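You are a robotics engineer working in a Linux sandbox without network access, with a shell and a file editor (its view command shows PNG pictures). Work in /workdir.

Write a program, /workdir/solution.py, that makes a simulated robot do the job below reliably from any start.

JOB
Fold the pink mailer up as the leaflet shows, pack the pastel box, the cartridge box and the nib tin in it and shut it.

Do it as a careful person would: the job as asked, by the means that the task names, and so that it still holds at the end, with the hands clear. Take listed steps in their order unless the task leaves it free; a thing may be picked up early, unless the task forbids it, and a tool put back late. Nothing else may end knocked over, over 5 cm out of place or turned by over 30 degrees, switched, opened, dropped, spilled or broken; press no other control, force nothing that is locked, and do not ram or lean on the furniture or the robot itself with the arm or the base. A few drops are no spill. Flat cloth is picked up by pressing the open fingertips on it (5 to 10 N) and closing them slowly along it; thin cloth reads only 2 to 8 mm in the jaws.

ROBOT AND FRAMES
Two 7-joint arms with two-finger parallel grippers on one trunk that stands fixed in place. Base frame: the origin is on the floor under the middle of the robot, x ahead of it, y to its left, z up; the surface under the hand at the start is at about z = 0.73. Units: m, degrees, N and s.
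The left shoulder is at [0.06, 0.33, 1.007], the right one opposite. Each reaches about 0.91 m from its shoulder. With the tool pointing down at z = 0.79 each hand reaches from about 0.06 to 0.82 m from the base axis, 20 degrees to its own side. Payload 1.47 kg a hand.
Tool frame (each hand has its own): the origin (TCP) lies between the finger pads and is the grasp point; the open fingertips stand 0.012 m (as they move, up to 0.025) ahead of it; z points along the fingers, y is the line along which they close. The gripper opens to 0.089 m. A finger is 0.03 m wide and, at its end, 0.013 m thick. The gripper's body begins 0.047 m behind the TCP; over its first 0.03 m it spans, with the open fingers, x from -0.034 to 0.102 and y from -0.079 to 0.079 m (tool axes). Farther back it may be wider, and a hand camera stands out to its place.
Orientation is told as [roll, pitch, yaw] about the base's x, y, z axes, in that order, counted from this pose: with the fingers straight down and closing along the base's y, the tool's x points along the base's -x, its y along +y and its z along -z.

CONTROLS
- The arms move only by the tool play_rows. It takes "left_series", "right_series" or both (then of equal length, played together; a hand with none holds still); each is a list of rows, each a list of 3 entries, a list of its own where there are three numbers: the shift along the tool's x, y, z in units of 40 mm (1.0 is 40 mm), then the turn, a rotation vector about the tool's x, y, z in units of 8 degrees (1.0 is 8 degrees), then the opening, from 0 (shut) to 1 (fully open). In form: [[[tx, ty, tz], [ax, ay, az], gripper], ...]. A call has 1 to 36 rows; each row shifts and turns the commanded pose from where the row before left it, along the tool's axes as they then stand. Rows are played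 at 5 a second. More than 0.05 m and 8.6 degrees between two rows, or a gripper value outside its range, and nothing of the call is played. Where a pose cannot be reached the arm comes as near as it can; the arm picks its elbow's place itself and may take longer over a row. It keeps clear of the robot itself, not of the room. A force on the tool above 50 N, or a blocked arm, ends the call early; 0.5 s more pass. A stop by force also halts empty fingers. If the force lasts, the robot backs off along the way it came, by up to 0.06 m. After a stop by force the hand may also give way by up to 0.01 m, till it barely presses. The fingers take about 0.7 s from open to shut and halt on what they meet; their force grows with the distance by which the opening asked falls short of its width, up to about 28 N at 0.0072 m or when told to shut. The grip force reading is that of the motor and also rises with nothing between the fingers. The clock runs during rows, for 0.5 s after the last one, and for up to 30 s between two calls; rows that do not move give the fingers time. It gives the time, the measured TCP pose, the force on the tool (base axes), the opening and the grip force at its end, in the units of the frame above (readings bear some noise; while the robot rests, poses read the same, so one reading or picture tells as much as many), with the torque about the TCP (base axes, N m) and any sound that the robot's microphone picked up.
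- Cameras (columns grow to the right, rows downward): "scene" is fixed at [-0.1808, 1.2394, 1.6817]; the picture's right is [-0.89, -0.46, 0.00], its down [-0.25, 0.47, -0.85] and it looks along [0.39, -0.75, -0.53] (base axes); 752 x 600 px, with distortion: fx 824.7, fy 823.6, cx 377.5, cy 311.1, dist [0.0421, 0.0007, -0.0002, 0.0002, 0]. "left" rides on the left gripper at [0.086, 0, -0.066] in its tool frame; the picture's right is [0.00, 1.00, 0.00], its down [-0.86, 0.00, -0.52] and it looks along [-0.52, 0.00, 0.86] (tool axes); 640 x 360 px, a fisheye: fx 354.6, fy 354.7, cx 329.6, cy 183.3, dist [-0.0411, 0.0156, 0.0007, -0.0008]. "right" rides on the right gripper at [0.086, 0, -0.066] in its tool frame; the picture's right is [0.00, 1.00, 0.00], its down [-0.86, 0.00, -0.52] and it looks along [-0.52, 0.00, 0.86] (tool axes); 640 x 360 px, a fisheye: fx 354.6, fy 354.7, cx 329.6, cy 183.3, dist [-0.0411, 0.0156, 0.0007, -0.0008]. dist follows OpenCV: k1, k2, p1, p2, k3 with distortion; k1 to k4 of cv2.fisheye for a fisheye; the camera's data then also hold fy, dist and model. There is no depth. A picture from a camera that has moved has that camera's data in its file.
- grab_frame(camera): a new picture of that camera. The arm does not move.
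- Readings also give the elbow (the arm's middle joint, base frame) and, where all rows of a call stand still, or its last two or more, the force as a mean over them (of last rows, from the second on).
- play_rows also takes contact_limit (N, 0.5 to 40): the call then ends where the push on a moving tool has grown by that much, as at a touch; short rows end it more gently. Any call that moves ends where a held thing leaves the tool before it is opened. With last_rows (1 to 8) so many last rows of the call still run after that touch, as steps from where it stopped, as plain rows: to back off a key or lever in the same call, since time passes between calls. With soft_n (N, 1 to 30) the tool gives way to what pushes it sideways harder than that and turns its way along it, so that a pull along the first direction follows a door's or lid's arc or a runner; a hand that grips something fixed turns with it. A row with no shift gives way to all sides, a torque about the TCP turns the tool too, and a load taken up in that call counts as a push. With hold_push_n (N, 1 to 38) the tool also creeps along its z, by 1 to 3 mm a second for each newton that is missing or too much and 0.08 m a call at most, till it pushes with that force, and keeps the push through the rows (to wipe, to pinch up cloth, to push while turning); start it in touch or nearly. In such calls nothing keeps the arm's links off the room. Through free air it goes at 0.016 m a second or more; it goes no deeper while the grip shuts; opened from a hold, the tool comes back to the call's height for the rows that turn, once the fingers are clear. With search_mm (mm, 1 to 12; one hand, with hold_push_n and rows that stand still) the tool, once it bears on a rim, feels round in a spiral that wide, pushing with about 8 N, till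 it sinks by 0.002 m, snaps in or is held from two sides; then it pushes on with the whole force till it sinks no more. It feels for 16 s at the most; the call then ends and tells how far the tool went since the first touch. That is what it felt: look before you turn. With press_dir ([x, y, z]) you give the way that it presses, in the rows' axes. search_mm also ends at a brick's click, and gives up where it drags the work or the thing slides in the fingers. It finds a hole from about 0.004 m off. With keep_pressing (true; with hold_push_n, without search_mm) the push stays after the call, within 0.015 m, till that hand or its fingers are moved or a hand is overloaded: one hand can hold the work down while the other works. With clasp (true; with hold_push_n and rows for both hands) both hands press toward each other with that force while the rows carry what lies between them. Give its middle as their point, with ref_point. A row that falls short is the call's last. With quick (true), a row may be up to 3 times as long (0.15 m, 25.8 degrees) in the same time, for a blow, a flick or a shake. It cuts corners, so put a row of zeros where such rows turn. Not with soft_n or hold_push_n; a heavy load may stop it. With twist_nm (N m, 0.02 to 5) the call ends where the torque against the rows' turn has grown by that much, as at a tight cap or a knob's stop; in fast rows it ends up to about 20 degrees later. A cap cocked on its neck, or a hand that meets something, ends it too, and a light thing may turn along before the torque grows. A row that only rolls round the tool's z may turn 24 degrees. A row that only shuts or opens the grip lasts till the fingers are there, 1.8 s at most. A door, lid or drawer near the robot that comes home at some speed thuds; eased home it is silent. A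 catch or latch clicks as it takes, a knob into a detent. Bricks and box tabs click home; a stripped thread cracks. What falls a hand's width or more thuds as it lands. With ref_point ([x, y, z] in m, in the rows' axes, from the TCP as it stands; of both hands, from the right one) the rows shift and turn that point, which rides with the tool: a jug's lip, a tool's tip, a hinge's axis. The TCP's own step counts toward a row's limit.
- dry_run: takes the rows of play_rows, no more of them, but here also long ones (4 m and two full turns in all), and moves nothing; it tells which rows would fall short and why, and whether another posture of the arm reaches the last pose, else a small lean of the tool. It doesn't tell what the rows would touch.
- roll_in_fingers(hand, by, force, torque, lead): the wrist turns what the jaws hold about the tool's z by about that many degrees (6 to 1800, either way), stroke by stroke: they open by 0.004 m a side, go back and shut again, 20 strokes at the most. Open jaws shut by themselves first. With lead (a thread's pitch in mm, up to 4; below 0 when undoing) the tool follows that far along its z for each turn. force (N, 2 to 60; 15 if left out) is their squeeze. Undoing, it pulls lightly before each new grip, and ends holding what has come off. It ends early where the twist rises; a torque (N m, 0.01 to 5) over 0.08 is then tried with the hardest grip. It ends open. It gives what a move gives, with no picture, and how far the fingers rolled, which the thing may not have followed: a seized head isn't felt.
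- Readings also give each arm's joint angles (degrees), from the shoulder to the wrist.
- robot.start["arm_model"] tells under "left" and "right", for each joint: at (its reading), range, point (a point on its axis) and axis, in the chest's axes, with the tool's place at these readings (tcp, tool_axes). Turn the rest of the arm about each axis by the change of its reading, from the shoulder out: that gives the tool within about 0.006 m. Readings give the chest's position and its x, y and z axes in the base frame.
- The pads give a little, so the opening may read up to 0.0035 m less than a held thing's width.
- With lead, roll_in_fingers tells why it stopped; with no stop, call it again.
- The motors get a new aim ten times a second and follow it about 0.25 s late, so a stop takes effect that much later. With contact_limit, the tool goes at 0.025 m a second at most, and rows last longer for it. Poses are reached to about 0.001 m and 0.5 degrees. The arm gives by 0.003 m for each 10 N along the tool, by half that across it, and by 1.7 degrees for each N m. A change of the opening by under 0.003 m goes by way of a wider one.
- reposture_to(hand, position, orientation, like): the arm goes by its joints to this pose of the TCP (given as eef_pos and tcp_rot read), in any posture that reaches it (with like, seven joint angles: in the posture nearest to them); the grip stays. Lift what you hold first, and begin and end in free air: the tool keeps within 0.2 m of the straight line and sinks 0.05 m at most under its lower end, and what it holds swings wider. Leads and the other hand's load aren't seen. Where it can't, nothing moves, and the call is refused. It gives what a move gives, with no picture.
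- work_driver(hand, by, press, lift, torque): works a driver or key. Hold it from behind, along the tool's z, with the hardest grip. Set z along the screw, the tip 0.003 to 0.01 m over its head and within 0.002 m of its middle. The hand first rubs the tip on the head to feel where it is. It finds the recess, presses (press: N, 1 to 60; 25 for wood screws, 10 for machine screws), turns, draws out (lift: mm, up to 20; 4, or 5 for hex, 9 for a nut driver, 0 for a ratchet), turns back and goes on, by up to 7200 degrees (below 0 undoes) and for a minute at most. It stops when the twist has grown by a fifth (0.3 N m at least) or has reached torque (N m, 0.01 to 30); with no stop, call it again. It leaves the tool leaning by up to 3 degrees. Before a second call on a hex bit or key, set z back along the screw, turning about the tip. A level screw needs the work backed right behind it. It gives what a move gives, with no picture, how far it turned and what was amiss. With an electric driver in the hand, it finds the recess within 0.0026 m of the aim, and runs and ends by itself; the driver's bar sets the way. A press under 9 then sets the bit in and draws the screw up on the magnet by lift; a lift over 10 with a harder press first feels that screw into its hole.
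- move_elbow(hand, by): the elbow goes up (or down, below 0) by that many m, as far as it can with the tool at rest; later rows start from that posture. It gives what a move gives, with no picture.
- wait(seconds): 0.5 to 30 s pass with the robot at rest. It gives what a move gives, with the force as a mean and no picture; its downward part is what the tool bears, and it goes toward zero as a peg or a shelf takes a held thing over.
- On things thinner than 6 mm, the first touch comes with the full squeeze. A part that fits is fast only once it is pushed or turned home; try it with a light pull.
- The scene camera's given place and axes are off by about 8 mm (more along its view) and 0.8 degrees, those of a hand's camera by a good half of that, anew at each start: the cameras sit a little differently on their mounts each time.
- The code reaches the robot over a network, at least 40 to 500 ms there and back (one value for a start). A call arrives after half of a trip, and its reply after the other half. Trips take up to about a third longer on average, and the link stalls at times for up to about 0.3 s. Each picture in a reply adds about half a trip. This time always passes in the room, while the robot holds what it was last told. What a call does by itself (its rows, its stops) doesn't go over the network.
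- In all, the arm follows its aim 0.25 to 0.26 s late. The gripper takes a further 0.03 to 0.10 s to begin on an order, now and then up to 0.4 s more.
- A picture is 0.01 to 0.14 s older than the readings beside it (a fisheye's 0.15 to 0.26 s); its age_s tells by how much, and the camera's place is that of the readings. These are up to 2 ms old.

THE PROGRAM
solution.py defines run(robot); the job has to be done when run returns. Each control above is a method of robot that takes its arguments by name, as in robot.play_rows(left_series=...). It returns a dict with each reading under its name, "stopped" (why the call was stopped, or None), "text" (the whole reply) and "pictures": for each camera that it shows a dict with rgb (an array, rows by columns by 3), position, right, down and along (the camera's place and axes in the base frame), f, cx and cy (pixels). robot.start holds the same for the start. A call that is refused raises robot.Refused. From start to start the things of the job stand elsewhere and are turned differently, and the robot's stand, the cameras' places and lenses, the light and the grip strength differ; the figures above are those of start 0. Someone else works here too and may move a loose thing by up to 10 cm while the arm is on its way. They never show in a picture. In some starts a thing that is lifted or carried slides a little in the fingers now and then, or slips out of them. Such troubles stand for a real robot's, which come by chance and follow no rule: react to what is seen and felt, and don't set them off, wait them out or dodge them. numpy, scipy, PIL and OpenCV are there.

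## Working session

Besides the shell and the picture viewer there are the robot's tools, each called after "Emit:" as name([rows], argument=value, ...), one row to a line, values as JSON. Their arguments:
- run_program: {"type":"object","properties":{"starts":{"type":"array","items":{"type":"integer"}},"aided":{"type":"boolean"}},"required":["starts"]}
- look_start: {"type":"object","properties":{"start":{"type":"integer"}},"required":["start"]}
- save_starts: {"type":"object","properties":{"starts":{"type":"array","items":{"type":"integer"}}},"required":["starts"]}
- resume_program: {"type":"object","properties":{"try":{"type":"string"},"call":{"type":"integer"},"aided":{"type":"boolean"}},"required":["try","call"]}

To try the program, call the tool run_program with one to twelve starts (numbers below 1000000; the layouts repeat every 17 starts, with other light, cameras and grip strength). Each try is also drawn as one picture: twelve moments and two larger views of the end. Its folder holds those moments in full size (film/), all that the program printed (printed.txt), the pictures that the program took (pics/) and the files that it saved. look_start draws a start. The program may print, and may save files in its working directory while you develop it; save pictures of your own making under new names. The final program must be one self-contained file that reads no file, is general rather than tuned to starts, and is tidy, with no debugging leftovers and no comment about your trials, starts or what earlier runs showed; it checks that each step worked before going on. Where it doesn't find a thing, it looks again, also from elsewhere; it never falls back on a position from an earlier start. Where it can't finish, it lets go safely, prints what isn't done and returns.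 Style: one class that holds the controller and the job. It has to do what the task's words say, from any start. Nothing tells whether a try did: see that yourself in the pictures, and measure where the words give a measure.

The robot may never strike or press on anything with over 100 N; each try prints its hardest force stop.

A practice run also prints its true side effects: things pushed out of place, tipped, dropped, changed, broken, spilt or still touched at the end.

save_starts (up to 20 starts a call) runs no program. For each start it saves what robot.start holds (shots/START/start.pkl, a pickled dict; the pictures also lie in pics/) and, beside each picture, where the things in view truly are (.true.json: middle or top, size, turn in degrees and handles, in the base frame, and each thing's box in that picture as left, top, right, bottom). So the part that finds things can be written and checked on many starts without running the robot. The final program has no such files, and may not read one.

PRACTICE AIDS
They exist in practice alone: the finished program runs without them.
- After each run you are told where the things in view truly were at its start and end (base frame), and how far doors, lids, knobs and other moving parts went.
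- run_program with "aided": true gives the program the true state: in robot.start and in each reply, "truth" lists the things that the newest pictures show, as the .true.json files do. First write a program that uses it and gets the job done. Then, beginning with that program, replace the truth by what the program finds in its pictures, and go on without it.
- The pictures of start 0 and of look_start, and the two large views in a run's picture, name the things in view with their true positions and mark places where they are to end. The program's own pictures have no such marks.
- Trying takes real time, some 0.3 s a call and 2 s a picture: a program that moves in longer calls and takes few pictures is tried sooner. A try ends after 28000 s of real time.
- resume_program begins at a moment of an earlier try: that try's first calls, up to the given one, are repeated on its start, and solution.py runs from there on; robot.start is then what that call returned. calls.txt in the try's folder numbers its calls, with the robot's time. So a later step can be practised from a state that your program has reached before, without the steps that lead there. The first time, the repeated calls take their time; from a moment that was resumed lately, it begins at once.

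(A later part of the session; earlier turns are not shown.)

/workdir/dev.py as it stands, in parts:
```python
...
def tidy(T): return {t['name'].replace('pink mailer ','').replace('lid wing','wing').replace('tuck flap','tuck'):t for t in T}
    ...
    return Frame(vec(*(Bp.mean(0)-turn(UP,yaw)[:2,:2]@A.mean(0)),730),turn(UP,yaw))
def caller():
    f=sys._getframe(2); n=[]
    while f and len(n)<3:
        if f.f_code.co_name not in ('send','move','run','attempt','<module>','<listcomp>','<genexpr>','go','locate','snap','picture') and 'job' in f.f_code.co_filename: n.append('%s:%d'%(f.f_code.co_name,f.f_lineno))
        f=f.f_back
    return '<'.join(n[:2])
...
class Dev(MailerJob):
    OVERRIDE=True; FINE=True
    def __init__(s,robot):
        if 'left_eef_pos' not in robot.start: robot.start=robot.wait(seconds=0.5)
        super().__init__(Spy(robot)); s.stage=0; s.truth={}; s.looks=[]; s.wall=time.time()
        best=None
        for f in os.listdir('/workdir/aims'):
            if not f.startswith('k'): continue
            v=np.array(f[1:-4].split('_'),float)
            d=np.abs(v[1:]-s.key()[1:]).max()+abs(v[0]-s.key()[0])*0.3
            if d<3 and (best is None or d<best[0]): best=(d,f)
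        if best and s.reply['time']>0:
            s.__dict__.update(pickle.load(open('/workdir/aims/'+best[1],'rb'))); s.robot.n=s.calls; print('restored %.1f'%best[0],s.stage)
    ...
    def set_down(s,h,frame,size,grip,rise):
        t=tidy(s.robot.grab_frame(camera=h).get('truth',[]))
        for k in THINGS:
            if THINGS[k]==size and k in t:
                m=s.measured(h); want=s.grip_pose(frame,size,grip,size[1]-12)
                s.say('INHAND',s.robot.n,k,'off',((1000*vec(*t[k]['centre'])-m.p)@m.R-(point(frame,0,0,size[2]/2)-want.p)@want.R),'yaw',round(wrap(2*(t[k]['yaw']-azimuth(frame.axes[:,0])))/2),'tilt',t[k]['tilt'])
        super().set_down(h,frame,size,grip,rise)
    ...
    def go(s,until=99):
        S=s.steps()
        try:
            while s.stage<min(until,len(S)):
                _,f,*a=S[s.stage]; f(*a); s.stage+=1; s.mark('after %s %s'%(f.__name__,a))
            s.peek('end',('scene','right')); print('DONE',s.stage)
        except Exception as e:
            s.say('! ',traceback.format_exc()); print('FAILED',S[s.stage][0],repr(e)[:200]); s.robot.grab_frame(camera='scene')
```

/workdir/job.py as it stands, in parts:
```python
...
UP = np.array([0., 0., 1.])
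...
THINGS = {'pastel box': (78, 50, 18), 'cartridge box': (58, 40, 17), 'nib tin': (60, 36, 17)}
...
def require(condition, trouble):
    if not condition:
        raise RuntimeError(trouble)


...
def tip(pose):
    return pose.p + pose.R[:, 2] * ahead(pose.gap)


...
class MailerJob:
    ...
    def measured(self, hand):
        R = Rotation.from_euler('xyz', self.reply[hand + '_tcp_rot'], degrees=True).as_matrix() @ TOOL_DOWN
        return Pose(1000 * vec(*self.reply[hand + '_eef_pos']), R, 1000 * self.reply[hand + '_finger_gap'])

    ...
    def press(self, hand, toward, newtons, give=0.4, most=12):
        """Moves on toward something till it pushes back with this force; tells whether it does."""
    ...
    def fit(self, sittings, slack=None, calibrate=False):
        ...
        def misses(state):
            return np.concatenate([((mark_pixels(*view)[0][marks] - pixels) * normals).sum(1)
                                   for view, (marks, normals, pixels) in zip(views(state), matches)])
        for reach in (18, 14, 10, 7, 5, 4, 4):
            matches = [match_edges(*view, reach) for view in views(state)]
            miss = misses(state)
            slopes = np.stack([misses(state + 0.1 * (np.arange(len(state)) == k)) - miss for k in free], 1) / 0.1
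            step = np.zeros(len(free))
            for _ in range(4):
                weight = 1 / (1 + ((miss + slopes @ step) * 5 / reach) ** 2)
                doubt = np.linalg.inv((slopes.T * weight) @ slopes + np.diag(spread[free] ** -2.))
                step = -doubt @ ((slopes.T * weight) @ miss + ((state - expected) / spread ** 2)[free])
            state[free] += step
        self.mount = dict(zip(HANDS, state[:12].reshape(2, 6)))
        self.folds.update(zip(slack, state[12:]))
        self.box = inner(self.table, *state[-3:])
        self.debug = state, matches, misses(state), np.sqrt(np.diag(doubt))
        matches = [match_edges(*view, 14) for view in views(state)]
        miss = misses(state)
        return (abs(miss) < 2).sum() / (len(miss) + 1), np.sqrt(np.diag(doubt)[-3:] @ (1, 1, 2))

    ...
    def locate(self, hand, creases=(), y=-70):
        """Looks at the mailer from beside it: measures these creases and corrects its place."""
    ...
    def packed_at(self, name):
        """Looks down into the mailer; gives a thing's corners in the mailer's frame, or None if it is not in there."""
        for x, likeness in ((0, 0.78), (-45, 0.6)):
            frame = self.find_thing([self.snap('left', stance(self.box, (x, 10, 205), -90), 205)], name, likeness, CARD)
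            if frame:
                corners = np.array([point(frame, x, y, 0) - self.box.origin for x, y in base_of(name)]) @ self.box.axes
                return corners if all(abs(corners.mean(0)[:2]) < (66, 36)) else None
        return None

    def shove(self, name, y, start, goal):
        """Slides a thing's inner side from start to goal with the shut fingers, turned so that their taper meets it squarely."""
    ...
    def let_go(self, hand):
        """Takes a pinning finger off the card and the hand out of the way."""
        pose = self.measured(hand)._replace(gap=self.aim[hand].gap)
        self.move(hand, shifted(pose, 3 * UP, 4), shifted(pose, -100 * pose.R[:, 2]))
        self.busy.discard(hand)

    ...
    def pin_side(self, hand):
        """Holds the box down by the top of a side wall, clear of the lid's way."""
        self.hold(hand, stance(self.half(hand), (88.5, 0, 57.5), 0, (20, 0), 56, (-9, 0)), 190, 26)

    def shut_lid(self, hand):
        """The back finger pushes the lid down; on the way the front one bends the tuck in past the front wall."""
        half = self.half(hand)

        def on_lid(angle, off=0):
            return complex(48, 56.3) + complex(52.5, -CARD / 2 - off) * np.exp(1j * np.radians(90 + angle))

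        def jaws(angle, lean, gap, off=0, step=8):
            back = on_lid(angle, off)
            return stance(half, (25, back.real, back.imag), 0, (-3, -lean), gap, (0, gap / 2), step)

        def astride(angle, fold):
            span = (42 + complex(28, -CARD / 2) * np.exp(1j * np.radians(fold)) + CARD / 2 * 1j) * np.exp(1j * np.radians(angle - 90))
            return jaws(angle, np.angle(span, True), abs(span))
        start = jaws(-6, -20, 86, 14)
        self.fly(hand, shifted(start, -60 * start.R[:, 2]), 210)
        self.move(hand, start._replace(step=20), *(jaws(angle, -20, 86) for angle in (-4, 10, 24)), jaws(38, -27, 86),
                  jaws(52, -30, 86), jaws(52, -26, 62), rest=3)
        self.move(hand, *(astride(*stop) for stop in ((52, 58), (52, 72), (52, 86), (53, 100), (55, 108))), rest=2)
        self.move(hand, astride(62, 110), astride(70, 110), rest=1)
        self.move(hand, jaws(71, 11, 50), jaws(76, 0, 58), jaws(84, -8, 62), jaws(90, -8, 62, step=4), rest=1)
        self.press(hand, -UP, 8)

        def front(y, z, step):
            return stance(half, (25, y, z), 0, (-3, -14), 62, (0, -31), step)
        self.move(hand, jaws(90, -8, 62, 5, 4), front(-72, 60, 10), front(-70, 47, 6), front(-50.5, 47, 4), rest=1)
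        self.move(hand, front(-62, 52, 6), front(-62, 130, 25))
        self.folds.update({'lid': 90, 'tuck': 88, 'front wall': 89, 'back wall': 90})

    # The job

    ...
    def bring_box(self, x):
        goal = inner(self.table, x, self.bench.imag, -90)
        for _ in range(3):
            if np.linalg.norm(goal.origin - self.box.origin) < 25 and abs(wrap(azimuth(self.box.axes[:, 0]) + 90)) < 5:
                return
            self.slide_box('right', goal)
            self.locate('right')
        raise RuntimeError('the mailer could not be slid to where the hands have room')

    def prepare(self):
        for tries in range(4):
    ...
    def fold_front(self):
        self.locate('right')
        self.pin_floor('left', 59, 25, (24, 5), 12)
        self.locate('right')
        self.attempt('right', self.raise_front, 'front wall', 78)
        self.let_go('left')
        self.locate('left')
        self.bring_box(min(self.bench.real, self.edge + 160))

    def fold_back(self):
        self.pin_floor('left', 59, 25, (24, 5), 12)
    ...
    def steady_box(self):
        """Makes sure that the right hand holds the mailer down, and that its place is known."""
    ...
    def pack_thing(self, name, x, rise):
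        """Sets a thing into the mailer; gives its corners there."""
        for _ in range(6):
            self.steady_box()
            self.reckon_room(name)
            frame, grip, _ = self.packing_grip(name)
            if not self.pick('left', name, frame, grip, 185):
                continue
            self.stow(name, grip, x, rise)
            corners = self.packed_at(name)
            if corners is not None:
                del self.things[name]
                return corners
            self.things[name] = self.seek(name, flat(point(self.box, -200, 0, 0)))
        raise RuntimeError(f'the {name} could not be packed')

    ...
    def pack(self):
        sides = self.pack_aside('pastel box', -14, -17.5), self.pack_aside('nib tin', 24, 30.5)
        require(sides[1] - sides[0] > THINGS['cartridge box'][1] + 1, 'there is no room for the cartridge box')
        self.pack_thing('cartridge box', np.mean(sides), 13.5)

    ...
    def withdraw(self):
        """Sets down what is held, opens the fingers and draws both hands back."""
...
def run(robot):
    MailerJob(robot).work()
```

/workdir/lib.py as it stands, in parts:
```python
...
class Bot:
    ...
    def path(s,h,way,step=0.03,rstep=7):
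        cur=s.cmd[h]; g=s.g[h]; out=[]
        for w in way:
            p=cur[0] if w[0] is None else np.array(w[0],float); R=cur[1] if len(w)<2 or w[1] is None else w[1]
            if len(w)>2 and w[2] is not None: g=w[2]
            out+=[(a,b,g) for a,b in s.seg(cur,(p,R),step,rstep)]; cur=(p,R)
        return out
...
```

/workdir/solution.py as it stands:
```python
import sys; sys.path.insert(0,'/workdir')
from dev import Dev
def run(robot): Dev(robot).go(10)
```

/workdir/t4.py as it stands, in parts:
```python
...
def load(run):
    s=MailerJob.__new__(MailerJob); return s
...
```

```bash
cd /workdir; python3 - <<'E'
s=open('job.py').read()
def rep(a,b,n=1):
    global s
    assert s.count(a)==n,(a,s.count(a)); s=s.replace(a,b)
rep('''            self.locate('right')
            self.pin_side('right')
            self.locate('left')
''','''            self.locate('left')
            self.pin_side('right')
            self.locate('left')
''')
rep('''        for x, likeness in ((0, 0.78), (-45, 0.6)):
''','''        self.steady_box()
        for x, likeness in ((0, 0.78), (-45, 0.6)):
''')
rep('''        for _ in range(4):
            near, far = outward * np.sort(outward * corners[:, 0])[[0, -1]]
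            if abs(goal - near) < 3.5 or abs(far) > 68:
                break
            self.steady_box()
            self.shove(name, corners[:, 1].mean(), near, goal)
            corners = self.packed_at(name)
            require(corners is not None, f'the {name} is no longer to be seen in the mailer')
        return near
''','''        for tries in range(5):
            near, far = outward * np.sort(outward * corners[:, 0])[[0, -1]]
            if abs(goal - near) < 3.5 or abs(far) > 68 or tries == 4:
                return near
            self.shove(name, corners[:, 1].mean(), near, goal)
            corners = self.packed_at(name)
            require(corners is not None, f'the {name} is no longer to be seen in the mailer')
''')
rep('''        require(sides[1] - sides[0] > THINGS['cartridge box'][1] + 1, 'there is no room for the cartridge box')
''','')
rep('''            self.steady_box()
            self.shut_lid('left')
            self.let_go('right')
            self.locate('right', ['lid'])
            if self.folds['lid'] > 60:
                break
        require(self.folds['lid'] > 80, 'the lid would not stay shut')
''','''            self.steady_box()
            self.locate('left')
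            down = self.shut_lid('left')
            self.let_go('right')
            self.locate('right', ['lid'])
            if self.folds['lid'] > 60:
                break
        require(down and self.folds['lid'] > 80, 'the lid would not shut')
''')
rep('''        self.press(hand, -UP, 8)

''','''        self.press(hand, -UP, 8)
        down = tip(self.measured(hand))[2] < self.table.origin[2] + 64

''')
rep('''        self.folds.update({'lid': 90, 'tuck': 88, 'front wall': 89, 'back wall': 90})
''','''        self.folds.update({'lid': 90, 'tuck': 88, 'front wall': 89, 'back wall': 90})
        return down
''')
rep('''on the way the front one bends the tuck in past the front wall."""''','''on the way the front one bends the tuck in past the front wall.

        Tells whether the lid went right down.
        """''')
open('job.py','w').write(s)
E
cat > mk.sh <<'E'
#!/bin/bash
# mk.sh final | dev N
cd /workdir
if [ "$1" = final ]; then grep -v "self.debug" job.py > solution.py
else printf "import sys\nsys.path.insert(0, '/workdir')\nfrom dev import Dev\n\n\ndef run(robot):\n    Dev(robot).go($2)\n" > solution.py; fi
E
chmod +x mk.sh; ./mk.sh final; python3 -c "import solution"
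```

```text
(no output)
```

```bash
cd /workdir; python3 - <<'E'
s=open('dev.py').read()
s=s.replace("for f in os.listdir('/workdir/aims'):","for f in (os.listdir('/workdir/aims') if s.reply['time']>0 else []):")
s=s.replace("OVERRIDE=True; FINE=True","OVERRIDE=False; FINE=False")
s=s.replace("""        t=tidy(s.robot.grab_frame(camera=h).get('truth',[]))
        for k in THINGS:""","""        t=tidy(s.robot.grab_frame(camera=h).get('truth',[])) if s.truth else {}
        for k in THINGS:""")
s=s.replace("and 'job' in f.f_code.co_filename:","and ('job' in f.f_code.co_filename or 'solution' in f.f_code.co_filename and f.f_lineno<JOBLINES):")
s=s.replace("def caller():","JOBLINES=sys._getframe().f_lineno-20\ndef caller():")
s=s.replace("s.robot.grab_frame(camera='scene')\n","s.robot.grab_frame(camera='scene'); s.withdraw()\n") if s.endswith('\n') else s+"; s.withdraw()\n"
open('dev.py','w').write(s)
E
tail -3 dev.py
cat > mk.sh <<'E'
#!/bin/bash
# mk.sh final | log | dev N
cd /workdir
if [ "$1" = final ]; then grep -v "self.debug" job.py > solution.py
elif [ "$1" = log ]; then (cat job.py; grep -v "^from job" dev.py; printf "\n\ndef run(robot):\n    Dev(robot).go(${2:-10})\n") > solution.py
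else printf "import sys\nsys.path.insert(0, '/workdir')\nfrom dev import Dev\n\n\ndef run(robot):\n    Dev(robot).go($2)\n" > solution.py; fi
E
./mk.sh log; python3 -c "import solution; print(solution.JOBLINES)"
```

```text
            s.peek('end',('scene','right')); print('DONE',s.stage)
        except Exception as e:
            s.say('! ',traceback.format_exc()); print('FAILED',S[s.stage][0],repr(e)[:200]); s.robot.grab_frame(camera='scene'); s.withdraw()
1404
```

Emit:
run_program(starts=[51,52,53,55,57,58])

```text
start 51: the program ran to its end; ended at 37 s after 19 calls; force stops 2, the hardest at 60 N; side effects: none; picture: runs/130_start51/film.png
truly, at the start (base frame, m): pink mailer middle [0.336, -0.126, 0.731], turned -103.0 degrees; pastel box middle [0.499, 0.161, 0.739], turned -111.0 degrees; pink mailer inside top [0.34, -0.126, 0.733], turned -103.0 degrees; cartridge box middle [0.599, 0.105, 0.738], turned -114.0 degrees; nib tin middle [0.302, 0.188, 0.738], turned -58.0 degrees; pink mailer tuck flap middle [0.553, -0.175, 0.731], turned to -0.0 degrees (shut 90.0, open 0.0); pink mailer lid middle [0.484, -0.159, 0.731], turned to -0.0 degrees (shut 90.0, open 0.0); pink mailer right lid wing middle [0.463, -0.254, 0.731], turned to 0.0 degrees (shut 90.0, open 0.0); mailer leaflet middle [0.752, -0.064, 0.863], turned -92.0 degrees; pink mailer left lid wing middle [0.506, -0.065, 0.731], turned to 0.0 degrees (shut 90.0, open 0.0); pink mailer back wall middle [0.411, -0.143, 0.731], turned to -0.0 degrees (shut 90.0, open 0.0); pink mailer right back ear middle [0.386, -0.246, 0.731], turned to 0.0 degrees (shut 90.0, open 0.0); teal art marker cap middle [0.42, 0.289, 0.74], turned 82.0 degrees; orange art marker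 cap middle [0.436, 0.341, 0.74], turned 89.0 degrees; pink mailer left back ear middle [0.433, -0.039, 0.731], turned to 0.0 degrees (shut 90.0, open 0.0); yellow art marker cap middle [0.328, 0.286, 0.74], turned 102.0 degrees
truly, at the end (base frame, m): pink mailer middle [0.336, -0.126, 0.731], turned -103.0 degrees; pastel box middle [0.499, 0.161, 0.739], turned -111.0 degrees; pink mailer inside top [0.34, -0.126, 0.733], turned -103.0 degrees; cartridge box middle [0.599, 0.105, 0.738], turned -114.0 degrees; nib tin middle [0.302, 0.188, 0.738], turned -58.0 degrees; pink mailer right front ear middle [0.239, -0.212, 0.731], turned to -0.0 degrees (shut 90.0, open 0.0); pink mailer right inner wall middle [0.297, -0.298, 0.731], turned to -0.0 degrees (shut 90.0, open 0.0); pink mailer right wall top middle [0.303, -0.269, 0.731], turned to -0.0 degrees (shut 90.0, open 0.0); pink mailer right outer wall middle [0.31, -0.239, 0.731], turned to -0.0 degrees (shut 90.0, open 0.0); pink mailer front wall middle [0.262, -0.108, 0.731], turned to 0.0 degrees (shut 90.0, open 0.0); album spacer middle [0.282, -0.445, 0.747], turned -90.0 degrees; pink mailer right back ear middle [0.386, -0.246, 0.731], turned to 0.0 degrees (shut 90.0, open 0.0); album spacer middle [0.326, -0.445, 0.747], turned -90.0 degrees; spacer rest middle [0.348, -0.445, 0.738], turned 0.0 degrees; album spacer middle [0.37, -0.449, 0.747], turned -89.0 degrees; pink mailer back wall middle [0.411, -0.143, 0.731], turned to -0.0 degrees (shut 90.0, open 0.0)
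truly, parts that move: pink mailer tuck flap turns from 90 (shut) to 0 (open) degrees: -0 at the start, -0 to -0 on the way, -0 at the end; pink mailer lid turns from 90 (shut) to 0 (open) degrees: -0 at the start, -0 to -0 on the way, -0 at the end; pink mailer right lid wing turns from 90 (shut) to 0 (open) degrees: 0 at the start, 0 to 0 on the way, 0 at the end; pink mailer left lid wing turns from 90 (shut) to 0 (open) degrees: 0 at the start, 0 to 0 on the way, 0 at the end; pink mailer back wall turns from 90 (shut) to 0 (open) degrees: -0 at the start, -0 to -0 on the way, -0 at the end; pink mailer right back ear turns from 90 (shut) to 0 (open) degrees: 0 at the start, 0 to 0 on the way, 0 at the end; pink mailer left back ear turns from 90 (shut) to 0 (open) degrees: 0 at the start, 0 to 0 on the way, 0 at the end; pink mailer left inner wall turns from 90 (shut) to 0 (open) degrees: -0 at the start, -0 to -0 on the way, -0 at the end
FAILED laying the blank out PicklingError("Can't pickle <class '<run_path>.Frame'>: import of module '<run_path>' failed")

start 52: the program ran to its end; ended at 46 s after 17 calls; force stops 0; side effects: none; picture: runs/130_start52/film.png
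truly, at the start (base frame, m): pink mailer middle [0.638, -0.341, 0.731], turned -170.0 degrees; pastel box middle [0.448, 0.005, 0.739], turned 169.0 degrees; pink mailer inside top [0.639, -0.345, 0.733], turned -170.0 degrees; cartridge box middle [0.75, -0.038, 0.738], turned -73.0 degrees; nib tin middle [0.592, -0.019, 0.738], turned -21.0 degrees; yellow art marker cap middle [0.478, 0.136, 0.74], turned 102.0 degrees; blue art marker cap middle [0.457, 0.186, 0.74], turned 102.0 degrees; pink mailer right inner wall middle [0.464, -0.372, 0.731], turned to -0.0 degrees (shut 90.0, open 0.0); teal art marker cap middle [0.57, 0.139, 0.74], turned 82.0 degrees; pink mailer right wall top middle [0.493, -0.367, 0.731], turned to -0.0 degrees (shut 90.0, open 0.0); red art marker cap middle [0.467, 0.247, 0.74], turned 87.0 degrees; pink mailer right outer wall middle [0.524, -0.361, 0.731], turned to -0.0 degrees (shut 90.0, open 0.0); orange art marker cap middle [0.586, 0.191, 0.74], turned 89.0 degrees; pink mailer right back ear middle [0.546, -0.434, 0.731], turned to 0.0 degrees (shut 90.0, open 0.0); album spacer middle [0.432, -0.595, 0.747], turned -90.0 degrees; pink mailer right front ear middle [0.52, -0.286, 0.731], turned to -0.0 degrees (shut 90.0, open 0.0)
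truly, at the end (base frame, m): pink mailer middle [0.638, -0.341, 0.731], turned -170.0 degrees; pastel box middle [0.448, 0.005, 0.739], turned 169.0 degrees; pink mailer inside top [0.639, -0.345, 0.733], turned -170.0 degrees; cartridge box middle [0.75, -0.038, 0.738], turned -73.0 degrees; nib tin middle [0.592, -0.019, 0.738], turned -21.0 degrees; teal art marker cap middle [0.57, 0.139, 0.74], turned 82.0 degrees; pink mailer right inner wall middle [0.464, -0.372, 0.731], turned to -0.0 degrees (shut 90.0, open 0.0); orange art marker cap middle [0.586, 0.191, 0.74], turned 89.0 degrees; mailer leaflet middle [0.952, -0.174, 0.863], turned -93.0 degrees; pink mailer right wall top middle [0.493, -0.367, 0.731], turned to -0.0 degrees (shut 90.0, open 0.0); album spacer middle [0.432, -0.595, 0.747], turned -90.0 degrees; pink mailer right outer wall middle [0.524, -0.361, 0.731], turned to -0.0 degrees (shut 90.0, open 0.0); pink mailer right back ear middle [0.546, -0.434, 0.731], turned to 0.0 degrees (shut 90.0, open 0.0); album spacer middle [0.476, -0.595, 0.747], turned -90.0 degrees; pink mailer left front ear middle [0.729, -0.249, 0.731], turned to -0.0 degrees (shut 90.0, open 0.0); album spacer middle [0.52, -0.595, 0.747], turned -90.0 degrees
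truly, parts that move: pink mailer right inner wall turns from 90 (shut) to 0 (open) degrees: -0 at the start, -0 to -0 on the way, -0 at the end; pink mailer right wall top turns from 90 (shut) to 0 (open) degrees: -0 at the start, -0 to -0 on the way, -0 at the end; pink mailer right outer wall turns from 90 (shut) to 0 (open) degrees: -0 at the start, -0 to -0 on the way, -0 at the end; pink mailer right back ear turns from 90 (shut) to 0 (open) degrees: 0 at the start, 0 to 0 on the way, 0 at the end; pink mailer right front ear turns from 90 (shut) to 0 (open) degrees: -0 at the start, -0 to -0 on the way, -0 at the end; pink mailer right lid wing turns from 90 (shut) to 0 (open) degrees: 0 at the start, 0 to 0 on the way, 0 at the end; pink mailer front wall turns from 90 (shut) to 0 (open) degrees: 0 at the start, 0 to 0 on the way, 0 at the end; pink mailer left front ear turns from 90 (shut) to 0 (open) degrees: -0 at the start, -0 to -0 on the way, -0 at the end
FAILED laying the blank out PicklingError("Can't pickle <class '<run_path>.Frame'>: import of module '<run_path>' failed")

start 53: the program ran to its end; ended at 43 s after 17 calls; force stops 0; side effects: none; picture: runs/130_start53/film.png
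truly, at the start (base frame, m): pink mailer middle [0.591, -0.082, 0.731], turned 137.0 degrees; pastel box middle [0.474, 0.207, 0.739], turned 110.0 degrees; pink mailer inside top [0.588, -0.085, 0.733], turned 137.0 degrees; cartridge box middle [0.796, 0.192, 0.738], turned 98.0 degrees; nib tin middle [0.591, 0.153, 0.738], turned 88.0 degrees; teal art marker cap middle [0.57, 0.289, 0.74], turned 82.0 degrees; orange art marker cap middle [0.586, 0.341, 0.74], turned 89.0 degrees; purple art marker cap middle [0.58, 0.392, 0.74], turned 98.0 degrees; yellow art marker cap middle [0.479, 0.285, 0.74], turned 102.0 degrees; blue art marker cap middle [0.457, 0.336, 0.74], turned 102.0 degrees; red art marker cap middle [0.467, 0.397, 0.74], turned 87.0 degrees; green art marker cap middle [0.579, 0.446, 0.74], turned 80.0 degrees; pink art marker cap middle [0.456, 0.442, 0.74], turned 103.0 degrees; pink mailer right lid wing middle [0.416, -0.126, 0.731], turned to 0.0 degrees (shut 90.0, open 0.0); pink mailer right back ear middle [0.462, -0.064, 0.731], turned to 0.0 degrees (shut 90.0, open 0.0); marker stand middle [0.55, 0.59, 0.761], turned -90.0 degrees
truly, at the end (base frame, m): pink mailer middle [0.591, -0.082, 0.731], turned 137.0 degrees; pastel box middle [0.474, 0.207, 0.739], turned 110.0 degrees; pink mailer inside top [0.588, -0.085, 0.733], turned 137.0 degrees; cartridge box middle [0.796, 0.192, 0.738], turned 98.0 degrees; nib tin middle [0.591, 0.153, 0.738], turned 88.0 degrees; album spacer middle [0.432, -0.445, 0.747], turned -90.0 degrees; album spacer middle [0.476, -0.445, 0.747], turned -90.0 degrees; teal art marker cap middle [0.57, 0.289, 0.74], turned 82.0 degrees; album spacer middle [0.52, -0.445, 0.747], turned -90.0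 degrees; orange art marker cap middle [0.586, 0.341, 0.74], turned 89.0 degrees; spacer rest middle [0.498, -0.445, 0.738], turned 0.0 degrees; album spacer middle [0.564, -0.445, 0.747], turned -90.0 degrees; purple art marker cap middle [0.58, 0.392, 0.74], turned 98.0 degrees; pink mailer tuck flap middle [0.438, -0.244, 0.731], turned to -0.0 degrees (shut 90.0, open 0.0); pink mailer right front ear middle [0.565, 0.045, 0.731], turned to -0.0 degrees (shut 90.0, open 0.0); green art marker cap middle [0.579, 0.446, 0.74], turned 80.0 degrees
truly, parts that move: pink mailer right lid wing turns from 90 (shut) to 0 (open) degrees: 0 at the start, 0 to 0 on the way, 0 at the end; pink mailer right back ear turns from 90 (shut) to 0 (open) degrees: 0 at the start, 0 to 0 on the way, 0 at the end; pink mailer right inner wall turns from 90 (shut) to 0 (open) degrees: -0 at the start, -0 to -0 on the way, -0 at the end; pink mailer right wall top turns from 90 (shut) to 0 (open) degrees: -0 at the start, -0 to -0 on the way, -0 at the end; pink mailer lid turns from 90 (shut) to 0 (open) degrees: -0 at the start, -0 to -0 on the way, -0 at the end; pink mailer right outer wall turns from 90 (shut) to 0 (open) degrees: -0 at the start, -0 to -0 on the way, -0 at the end; pink mailer back wall turns from 90 (shut) to 0 (open) degrees: -0 at the start, -0 to -0 on the way, -0 at the end; pink mailer tuck flap turns from 90 (shut) to 0 (open) degrees: -0 at the start, -0 to -0 on the way, -0 at the end
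FAILED laying the blank out PicklingError("Can't pickle <class '<run_path>.Frame'>: import of module '<run_path>' failed")

start 55: the program ran to its end; ended at 40 s after 17 calls; force stops 0; side effects: none; picture: runs/130_start55/film.png
truly, at the start (base frame, m): pink mailer middle [0.539, -0.137, 0.731], turned -76.0 degrees; pastel box middle [0.48, 0.156, 0.739], turned 63.0 degrees; pink mailer inside top [0.543, -0.136, 0.733], turned -76.0 degrees; cartridge box middle [0.624, 0.083, 0.738], turned -16.0 degrees; nib tin middle [0.734, 0.051, 0.738], turned -31.0 degrees; yellow art marker cap middle [0.478, 0.236, 0.74], turned 102.0 degrees; blue art marker cap middle [0.457, 0.286, 0.74], turned 102.0 degrees; teal art marker cap middle [0.57, 0.239, 0.74], turned 82.0 degrees; orange art marker cap middle [0.586, 0.291, 0.74], turned 89.0 degrees; red art marker cap middle [0.467, 0.347, 0.74], turned 87.0 degrees; purple art marker cap middle [0.58, 0.342, 0.74], turned 98.0 degrees; pink art marker cap middle [0.456, 0.392, 0.74], turned 103.0 degrees; pink mailer left inner wall middle [0.497, 0.034, 0.731], turned to -0.0 degrees (shut 90.0, open 0.0); green art marker cap middle [0.579, 0.396, 0.74], turned 80.0 degrees; pink mailer left wall top middle [0.504, 0.005, 0.731], turned to -0.0 degrees (shut 90.0, open 0.0); pink mailer front wall middle [0.465, -0.156, 0.731], turned to 0.0 degrees (shut 90.0, open 0.0)
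truly, at the end (base frame, m): pink mailer middle [0.539, -0.137, 0.731], turned -76.0 degrees; pastel box middle [0.48, 0.156, 0.739], turned 63.0 degrees; pink mailer inside top [0.543, -0.136, 0.733], turned -76.0 degrees; cartridge box middle [0.624, 0.083, 0.738], turned -16.0 degrees; nib tin middle [0.734, 0.051, 0.738], turned -31.0 degrees; pink mailer left lid wing middle [0.663, -0.007, 0.731], turned to 0.0 degrees (shut 90.0, open 0.0); pink mailer left back ear middle [0.586, -0.017, 0.731], turned to 0.0 degrees (shut 90.0, open 0.0); pink mailer tuck flap middle [0.755, -0.084, 0.731], turned to -0.0 degrees (shut 90.0, open 0.0); pink mailer lid middle [0.686, -0.101, 0.731], turned to -0.0 degrees (shut 90.0, open 0.0); album spacer middle [0.452, -0.426, 0.747], turned -82.0 degrees; teal art marker cap middle [0.57, 0.239, 0.74], turned 82.0 degrees; pink mailer left inner wall middle [0.497, 0.034, 0.731], turned to -0.0 degrees (shut 90.0, open 0.0); pink mailer left wall top middle [0.504, 0.005, 0.731], turned to -0.0 degrees (shut 90.0, open 0.0); album spacer middle [0.495, -0.42, 0.747], turned -82.0 degrees; pink mailer left outer wall middle [0.511, -0.025, 0.731], turned to -0.0 degrees (shut 90.0, open 0.0); pink mailer back wall middle [0.613, -0.119, 0.731], turned to -0.0 degrees (shut 90.0, open 0.0)
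truly, parts that move: pink mailer left inner wall turns from 90 (shut) to 0 (open) degrees: -0 at the start, -0 to -0 on the way, -0 at the end; pink mailer left wall top turns from 90 (shut) to 0 (open) degrees: -0 at the start, -0 to -0 on the way, -0 at the end; pink mailer front wall turns from 90 (shut) to 0 (open) degrees: 0 at the start, 0 to 0 on the way, 0 at the end; pink mailer right front ear turns from 90 (shut) to 0 (open) degrees: -0 at the start, -0 to -0 on the way, -0 at the end; pink mailer left front ear turns from 90 (shut) to 0 (open) degrees: -0 at the start, -0 to -0 on the way, -0 at the end; pink mailer right outer wall turns from 90 (shut) to 0 (open) degrees: -0 at the start, -0 to -0 on the way, -0 at the end; pink mailer right wall top turns from 90 (shut) to 0 (open) degrees: -0 at the start, -0 to -0 on the way, -0 at the end; pink mailer left outer wall turns from 90 (shut) to 0 (open) degrees: -0 at the start, -0 to -0 on the way, -0 at the end
FAILED laying the blank out PicklingError("Can't pickle <class '<run_path>.Frame'>: import of module '<run_path>' failed")

start 57: the program ran to its end; ended at 41 s after 17 calls; force stops 0; side effects: none; picture: runs/130_start57/film.png
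truly, at the start (base frame, m): pink mailer middle [0.61, -0.076, 0.731], turned 153.0 degrees; pastel box middle [0.48, 0.109, 0.739], turned -24.0 degrees; pink mailer inside top [0.609, -0.079, 0.733], turned 153.0 degrees; cartridge box middle [0.742, 0.167, 0.738], turned -146.0 degrees; nib tin middle [0.595, 0.11, 0.738], turned 103.0 degrees; teal art marker cap middle [0.52, 0.239, 0.74], turned 82.0 degrees; yellow art marker cap middle [0.428, 0.236, 0.74], turned 102.0 degrees; orange art marker cap middle [0.536, 0.291, 0.74], turned 89.0 degrees; blue art marker cap middle [0.407, 0.286, 0.74], turned 102.0 degrees; purple art marker cap middle [0.53, 0.342, 0.74], turned 98.0 degrees; red art marker cap middle [0.417, 0.347, 0.74], turned 87.0 degrees; pink mailer right lid wing middle [0.455, -0.166, 0.731], turned to 0.0 degrees (shut 90.0, open 0.0); green art marker cap middle [0.529, 0.396, 0.74], turned 80.0 degrees; pink art marker cap middle [0.406, 0.392, 0.74], turned 103.0 degrees; pink mailer right back ear middle [0.482, -0.094, 0.731], turned to 0.0 degrees (shut 90.0, open 0.0); pink mailer lid middle [0.541, -0.21, 0.731], turned to -0.0 degrees (shut 90.0, open 0.0)
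truly, at the end (base frame, m): pink mailer middle [0.61, -0.076, 0.731], turned 153.0 degrees; pastel box middle [0.48, 0.109, 0.739], turned -24.0 degrees; pink mailer inside top [0.609, -0.079, 0.733], turned 153.0 degrees; cartridge box middle [0.742, 0.167, 0.738], turned -146.0 degrees; nib tin middle [0.595, 0.11, 0.738], turned 103.0 degrees; pink mailer front wall middle [0.645, -0.008, 0.731], turned to 0.0 degrees (shut 90.0, open 0.0); album spacer middle [0.382, -0.495, 0.747], turned -90.0 degrees; album spacer middle [0.426, -0.495, 0.747], turned -90.0 degrees; album spacer middle [0.47, -0.495, 0.747], turned -90.0 degrees; spacer rest middle [0.448, -0.495, 0.738], turned 0.0 degrees; pink mailer right front ear middle [0.551, 0.04, 0.731], turned to -0.0 degrees (shut 90.0, open 0.0); album spacer middle [0.514, -0.495, 0.747], turned -90.0 degrees; pink mailer left front ear middle [0.739, -0.058, 0.731], turned to -0.0 degrees (shut 90.0, open 0.0); teal art marker cap middle [0.52, 0.239, 0.74], turned 82.0 degrees; orange art marker cap middle [0.536, 0.291, 0.74], turned 89.0 degrees; purple art marker cap middle [0.53, 0.342, 0.74], turned 98.0 degrees
truly, parts that move: pink mailer right lid wing turns from 90 (shut) to 0 (open) degrees: 0 at the start, 0 to 0 on the way, 0 at the end; pink mailer right back ear turns from 90 (shut) to 0 (open) degrees: 0 at the start, 0 to 0 on the way, 0 at the end; pink mailer lid turns from 90 (shut) to 0 (open) degrees: -0 at the start, -0 to -0 on the way, -0 at the end; pink mailer tuck flap turns from 90 (shut) to 0 (open) degrees: -0 at the start, -0 to -0 on the way, -0 at the end; pink mailer back wall turns from 90 (shut) to 0 (open) degrees: -0 at the start, -0 to -0 on the way, -0 at the end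; pink mailer right outer wall turns from 90 (shut) to 0 (open) degrees: -0 at the start, -0 to -0 on the way, -0 at the end; pink mailer right wall top turns from 90 (shut) to 0 (open) degrees: -0 at the start, -0 to -0 on the way, -0 at the end; pink mailer right inner wall turns from 90 (shut) to 0 (open) degrees: -0 at the start, -0 to -0 on the way, -0 at the end
FAILED laying the blank out PicklingError("Can't pickle <class '<run_path>.Frame'>: import of module '<run_path>' failed")

start 58: the program ran to its end; ended at 42 s after 17 calls; force stops 0; side effects: none; picture: runs/130_start58/film.png
truly, at the start (base frame, m): pink mailer middle [0.437, -0.103, 0.731], turned 153.0 degrees; pastel box middle [0.569, 0.239, 0.739], turned -79.0 degrees; pink mailer inside top [0.435, -0.107, 0.733], turned 153.0 degrees; cartridge box middle [0.627, 0.059, 0.738], turned 164.0 degrees; nib tin middle [0.417, 0.169, 0.738], turned -126.0 degrees; yellow art marker cap middle [0.378, 0.286, 0.74], turned 102.0 degrees; teal art marker cap middle [0.47, 0.289, 0.74], turned 82.0 degrees; blue art marker cap middle [0.357, 0.336, 0.74], turned 102.0 degrees; pink mailer back wall middle [0.403, -0.172, 0.731], turned to -0.0 degrees (shut 90.0, open 0.0); orange art marker cap middle [0.486, 0.341, 0.74], turned 89.0 degrees; pink mailer lid middle [0.369, -0.239, 0.731], turned to -0.0 degrees (shut 90.0, open 0.0); pink mailer left back ear middle [0.498, -0.218, 0.731], turned to 0.0 degrees (shut 90.0, open 0.0); pink mailer left lid wing middle [0.456, -0.282, 0.731], turned to 0.0 degrees (shut 90.0, open 0.0); pink mailer left outer wall middle [0.541, -0.155, 0.731], turned to -0.0 degrees (shut 90.0, open 0.0); pink mailer right back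 ear middle [0.309, -0.123, 0.731], turned to 0.0 degrees (shut 90.0, open 0.0); red art marker cap middle [0.367, 0.397, 0.74], turned 87.0 degrees
truly, at the end (base frame, m): pink mailer middle [0.437, -0.103, 0.731], turned 153.0 degrees; pastel box middle [0.569, 0.239, 0.739], turned -79.0 degrees; pink mailer inside top [0.435, -0.107, 0.733], turned 153.0 degrees; cartridge box middle [0.627, 0.059, 0.738], turned 164.0 degrees; nib tin middle [0.417, 0.169, 0.738], turned -126.0 degrees; pink mailer front wall middle [0.471, -0.035, 0.731], turned to 0.0 degrees (shut 90.0, open 0.0); pink mailer left front ear middle [0.565, -0.083, 0.731], turned to -0.0 degrees (shut 90.0, open 0.0); album spacer middle [0.42, -0.445, 0.747], turned -90.0 degrees; album spacer middle [0.376, -0.445, 0.747], turned -90.0 degrees; album spacer middle [0.464, -0.445, 0.747], turned -90.0 degrees; album spacer middle [0.332, -0.445, 0.747], turned -90.0 degrees; spacer rest middle [0.398, -0.445, 0.738], turned 0.0 degrees; pink mailer right front ear middle [0.376, 0.011, 0.731], turned to -0.0 degrees (shut 90.0, open 0.0); mailer leaflet middle [0.806, -0.075, 0.863], turned -83.0 degrees; pink mailer left outer wall middle [0.541, -0.155, 0.731], turned to -0.0 degrees (shut 90.0, open 0.0); teal art marker cap middle [0.47, 0.289, 0.74], turned 82.0 degrees
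truly, parts that move: pink mailer back wall turns from 90 (shut) to 0 (open) degrees: -0 at the start, -0 to -0 on the way, -0 at the end; pink mailer lid turns from 90 (shut) to 0 (open) degrees: -0 at the start, -0 to -0 on the way, -0 at the end; pink mailer left back ear turns from 90 (shut) to 0 (open) degrees: 0 at the start, 0 to 0 on the way, 0 at the end; pink mailer left lid wing turns from 90 (shut) to 0 (open) degrees: 0 at the start, 0 to 0 on the way, 0 at the end; pink mailer left outer wall turns from 90 (shut) to 0 (open) degrees: -0 at the start, -0 to -0 on the way, -0 at the end; pink mailer right back ear turns from 90 (shut) to 0 (open) degrees: 0 at the start, 0 to 0 on the way, 0 at the end; pink mailer right front ear turns from 90 (shut) to 0 (open) degrees: -0 at the start, -0 to -0 on the way, -0 at the end; pink mailer right inner wall turns from 90 (shut) to 0 (open) degrees: -0 at the start, -0 to -0 on the way, -0 at the end
FAILED laying the blank out PicklingError("Can't pickle <class '<run_path>.Frame'>: import of module '<run_path>' failed")
```

```bash
cd /workdir; cut -c1-260 runs/130_start51/log.txt | head -20; cat runs/130_start51/calls.txt | head -12; python3 - <<'E'
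import pickle,numpy as np,glob
for d in sorted(glob.glob('shots/*/start.pkl'),key=lambda f:int(f.split('/')[1])):
    s=pickle.load(open(d,'rb')); print(d.split('/')[1],s['left_eef_pos'],s['left_tcp_rot'],s['right_eef_pos'],s['right_tcp_rot'])
E
```

```text
  1 l t=3 fly:391<circle:560 tip=[327.8 109.8 301.7] err=[-2.2 -0.2  1.7] F=[-0.2 -0.6 -0. ] gap=88.6 q=[72, -29, -26, 129, -12, 78, -128] el=1285 oF=[ 0.  -0.1  0.1]
  2 r t=6 fly:391<circle:560 tip=[ 329.1 -239.9  299.7] err=[-0.9  0.1 -0.3] F=[-0.4 -0.1 -0.1] gap=88.6 q=[-97, 58, 140, 136, -33, 95, -124] el=1197 oF=[-0.1 -0.2 -0.2]
  3 r t=8 fly:393<circle:560 tip=[ 159.1 -166.8  274.1] err=[-158.8   71.2  -38.2] F=[-0.2  0.7  0.1] gap=88.6 q=[-26, 9, 42, 135, 30, 122, -130] el=1290 oF=[-0.3  0.5  0. ]
  6 l t=13 fly:391<circle:560 tip=[497.4 108.6 302. ] err=[-2.6 -1.4  2. ] F=[-0.1 -0.1 -0.2] gap=88.6 q=[35, 2, -8, 102, 0, 76, 116] el=1298 oF=[-0.1  0.1 -0.1]
  7 r t=18 fly:391<circle:560 tip=[ 145.  -240.4  120.9] err=[-342.9   -2.4 -191.4] F=[ 0.2 -0.3 -0.1] gap=88.6 q=[6, 29, 1, 138, 17, 103, 120] el=1239 oF=[0.1 0.1 0.3]
  10 l t=21 fly:391<circle:560 tip=[567.8 109.5 300.9] err=[-2.2 -0.5  0.9] F=[ 0.3  0.  -0.3] gap=88.6 q=[32, 16, -11, 85, 3, 80, 22] el=1278 oF=[-0.1  0.  -0.1]
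!  11 right fly:391<circle:560 right hand out of reach, approached as far as the arm can: row 7 (row 7: the arm would meet the robot's body; short by 0.006 m and 8.0 degrees) stopped in row 8 (right hand): the force on the tool pas
  11 r t=23 fly:391<circle:560 tip=[ 130.8 -268.5   75.2] err=[0. 0. 0.] F=[ 0.2 -1.4  5. ] gap=88.6 q=[-14, 35, 14, 140, 8, 93, 47] el=1219 oF=[-0.4  0.4 -0.4]
SEE 13 r calibrate:578<survey:597 [ 328.8 -122.5 -103.4] err None q=0.99/5.9 
  14 l t=32 fly:391<circle:560 tip=[-191.7  -64.8  301.6] err=[-0.4  0.1  1.6] F=[ 0.2 -0.2 -0.1] gap=88.6 q=[50, -24, -5, 128, -2, 76, -133] el=1295 oF=[-0.1 -0.   2.2]
!  15 right fly:391<circle:560 right hand out of reach, approached as far as the arm can: row 1 (row 1: the arm would meet the robot's body; short by 0.046 m and 18.0 degrees)
  15 r t=33 fly:391<circle:560 tip=[ 188.1 -159.    75.7] err=[0. 0. 0.] F=[-0.4  0.   2.6] gap=89.1 q=[-14, 35, 14, 140, 8, 93, 47] el=1215 oF=[-0.4  0.3  0.2]
!  Traceback (most recent call last):
  File "solution.py", line 1516, in go
    _,f,*a=S[s.stage]; f(*a); s.stage+=1; s.mark('after %s %s'%(f.__name__,a))
                       ~^^^^
  File "solution.py", line 1248, in prepare
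    self.survey()
    ~~~~~~~~~~~^^
  File "solution.py", line 597, in survey
1 2.6 s play_rows
2 5.6 s play_rows
3 8.5 s reposture_to
4 8.6 s grab_frame
5 8.8 s grab_frame
6 13.2 s play_rows
7 17.6 s play_rows
8 17.7 s grab_frame
9 17.9 s grab_frame
10 20.7 s play_rows
11 22.9 s play_rows
12 23.0 s grab_frame
0 [0.4225, 0.1888, 1.0441] [0.0, 0.0, 0.0] [0.5347, -0.1796, 0.9766] [0.0, 0.0, 0.1]
1 [0.4548, 0.0858, 1.002] [0.0, 0.0, 0.0] [0.43, -0.4089, 1.0728] [0.0, -0.1, 0.1]
2 [0.4075, 0.2195, 1.0722] [0.0, 0.0, 0.0] [0.4449, -0.1281, 0.9915] [0.0, 0.0, 0.0]
3 [0.4517, 0.2084, 1.0303] [0.0, 0.0, 0.0] [0.4661, -0.1945, 0.9736] [0.0, 0.0, 0.0]
4 [0.4887, 0.2151, 0.9678] [0.0, 0.0, 0.0] [0.4126, -0.2096, 1.0583] [0.0, 0.0, 0.0]
5 [0.4288, 0.1738, 1.0248] [0.0, 0.0, 0.0] [0.3944, -0.2424, 1.0407] [0.0, -0.1, 0.0]
6 [0.4119, 0.2111, 1.0286] [0.0, 0.0, 0.0] [0.4456, -0.1253, 1.0454] [0.0, 0.0, 0.0]
7 [0.4922, 0.2069, 0.9935] [0.0, 0.0, 0.0] [0.4374, -0.1518, 1.0465] [0.0, 0.0, 0.0]
8 [0.3887, 0.2516, 1.0657] [0.0, 0.0, 0.0] [0.4364, -0.1543, 1.0112] [0.0, 0.0, 0.1]
9 [0.3892, 0.0425, 1.0725] [0.0, 0.0, 0.0] [0.3955, -0.3316, 0.9662] [0.0, 0.0, 0.0]
10 [0.3894, 0.0432, 1.0725] [0.0, 0.0, 0.0] [0.3953, -0.2407, 1.0697] [0.0, 0.0, 0.1]
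11 [0.4611, 0.0387, 1.0199] [0.0, 0.0, 0.0] [0.4752, -0.4081, 0.9889] [0.0, 0.0, 0.0]
12 [0.4499, 0.1081, 1.019] [0.0, 0.0, 0.0] [0.4411, -0.3757, 0.9857] [0.0, 0.0, 0.0]
13 [0.46, 0.0503, 0.991] [0.0, 0.0, 0.0] [0.4674, -0.349, 0.9911] [0.0, 0.0, 0.0]
14 [0.4503, 0.1059, 1.0438] [0.0, 0.0, 0.0] [0.4855, -0.3047, 1.0096] [0.0, 0.0, 0.0]
15 [0.3953, 0.2407, 1.0712] [0.0, 0.0, 0.0] [0.4735, -0.132, 0.9996] [0.0, 0.0, 0.0]
16 [0.4392, 0.1455, 1.0358] [0.0, 0.0, 0.0] [0.4592, -0.3008, 1.0316] [0.0, 0.0, 0.0]
```

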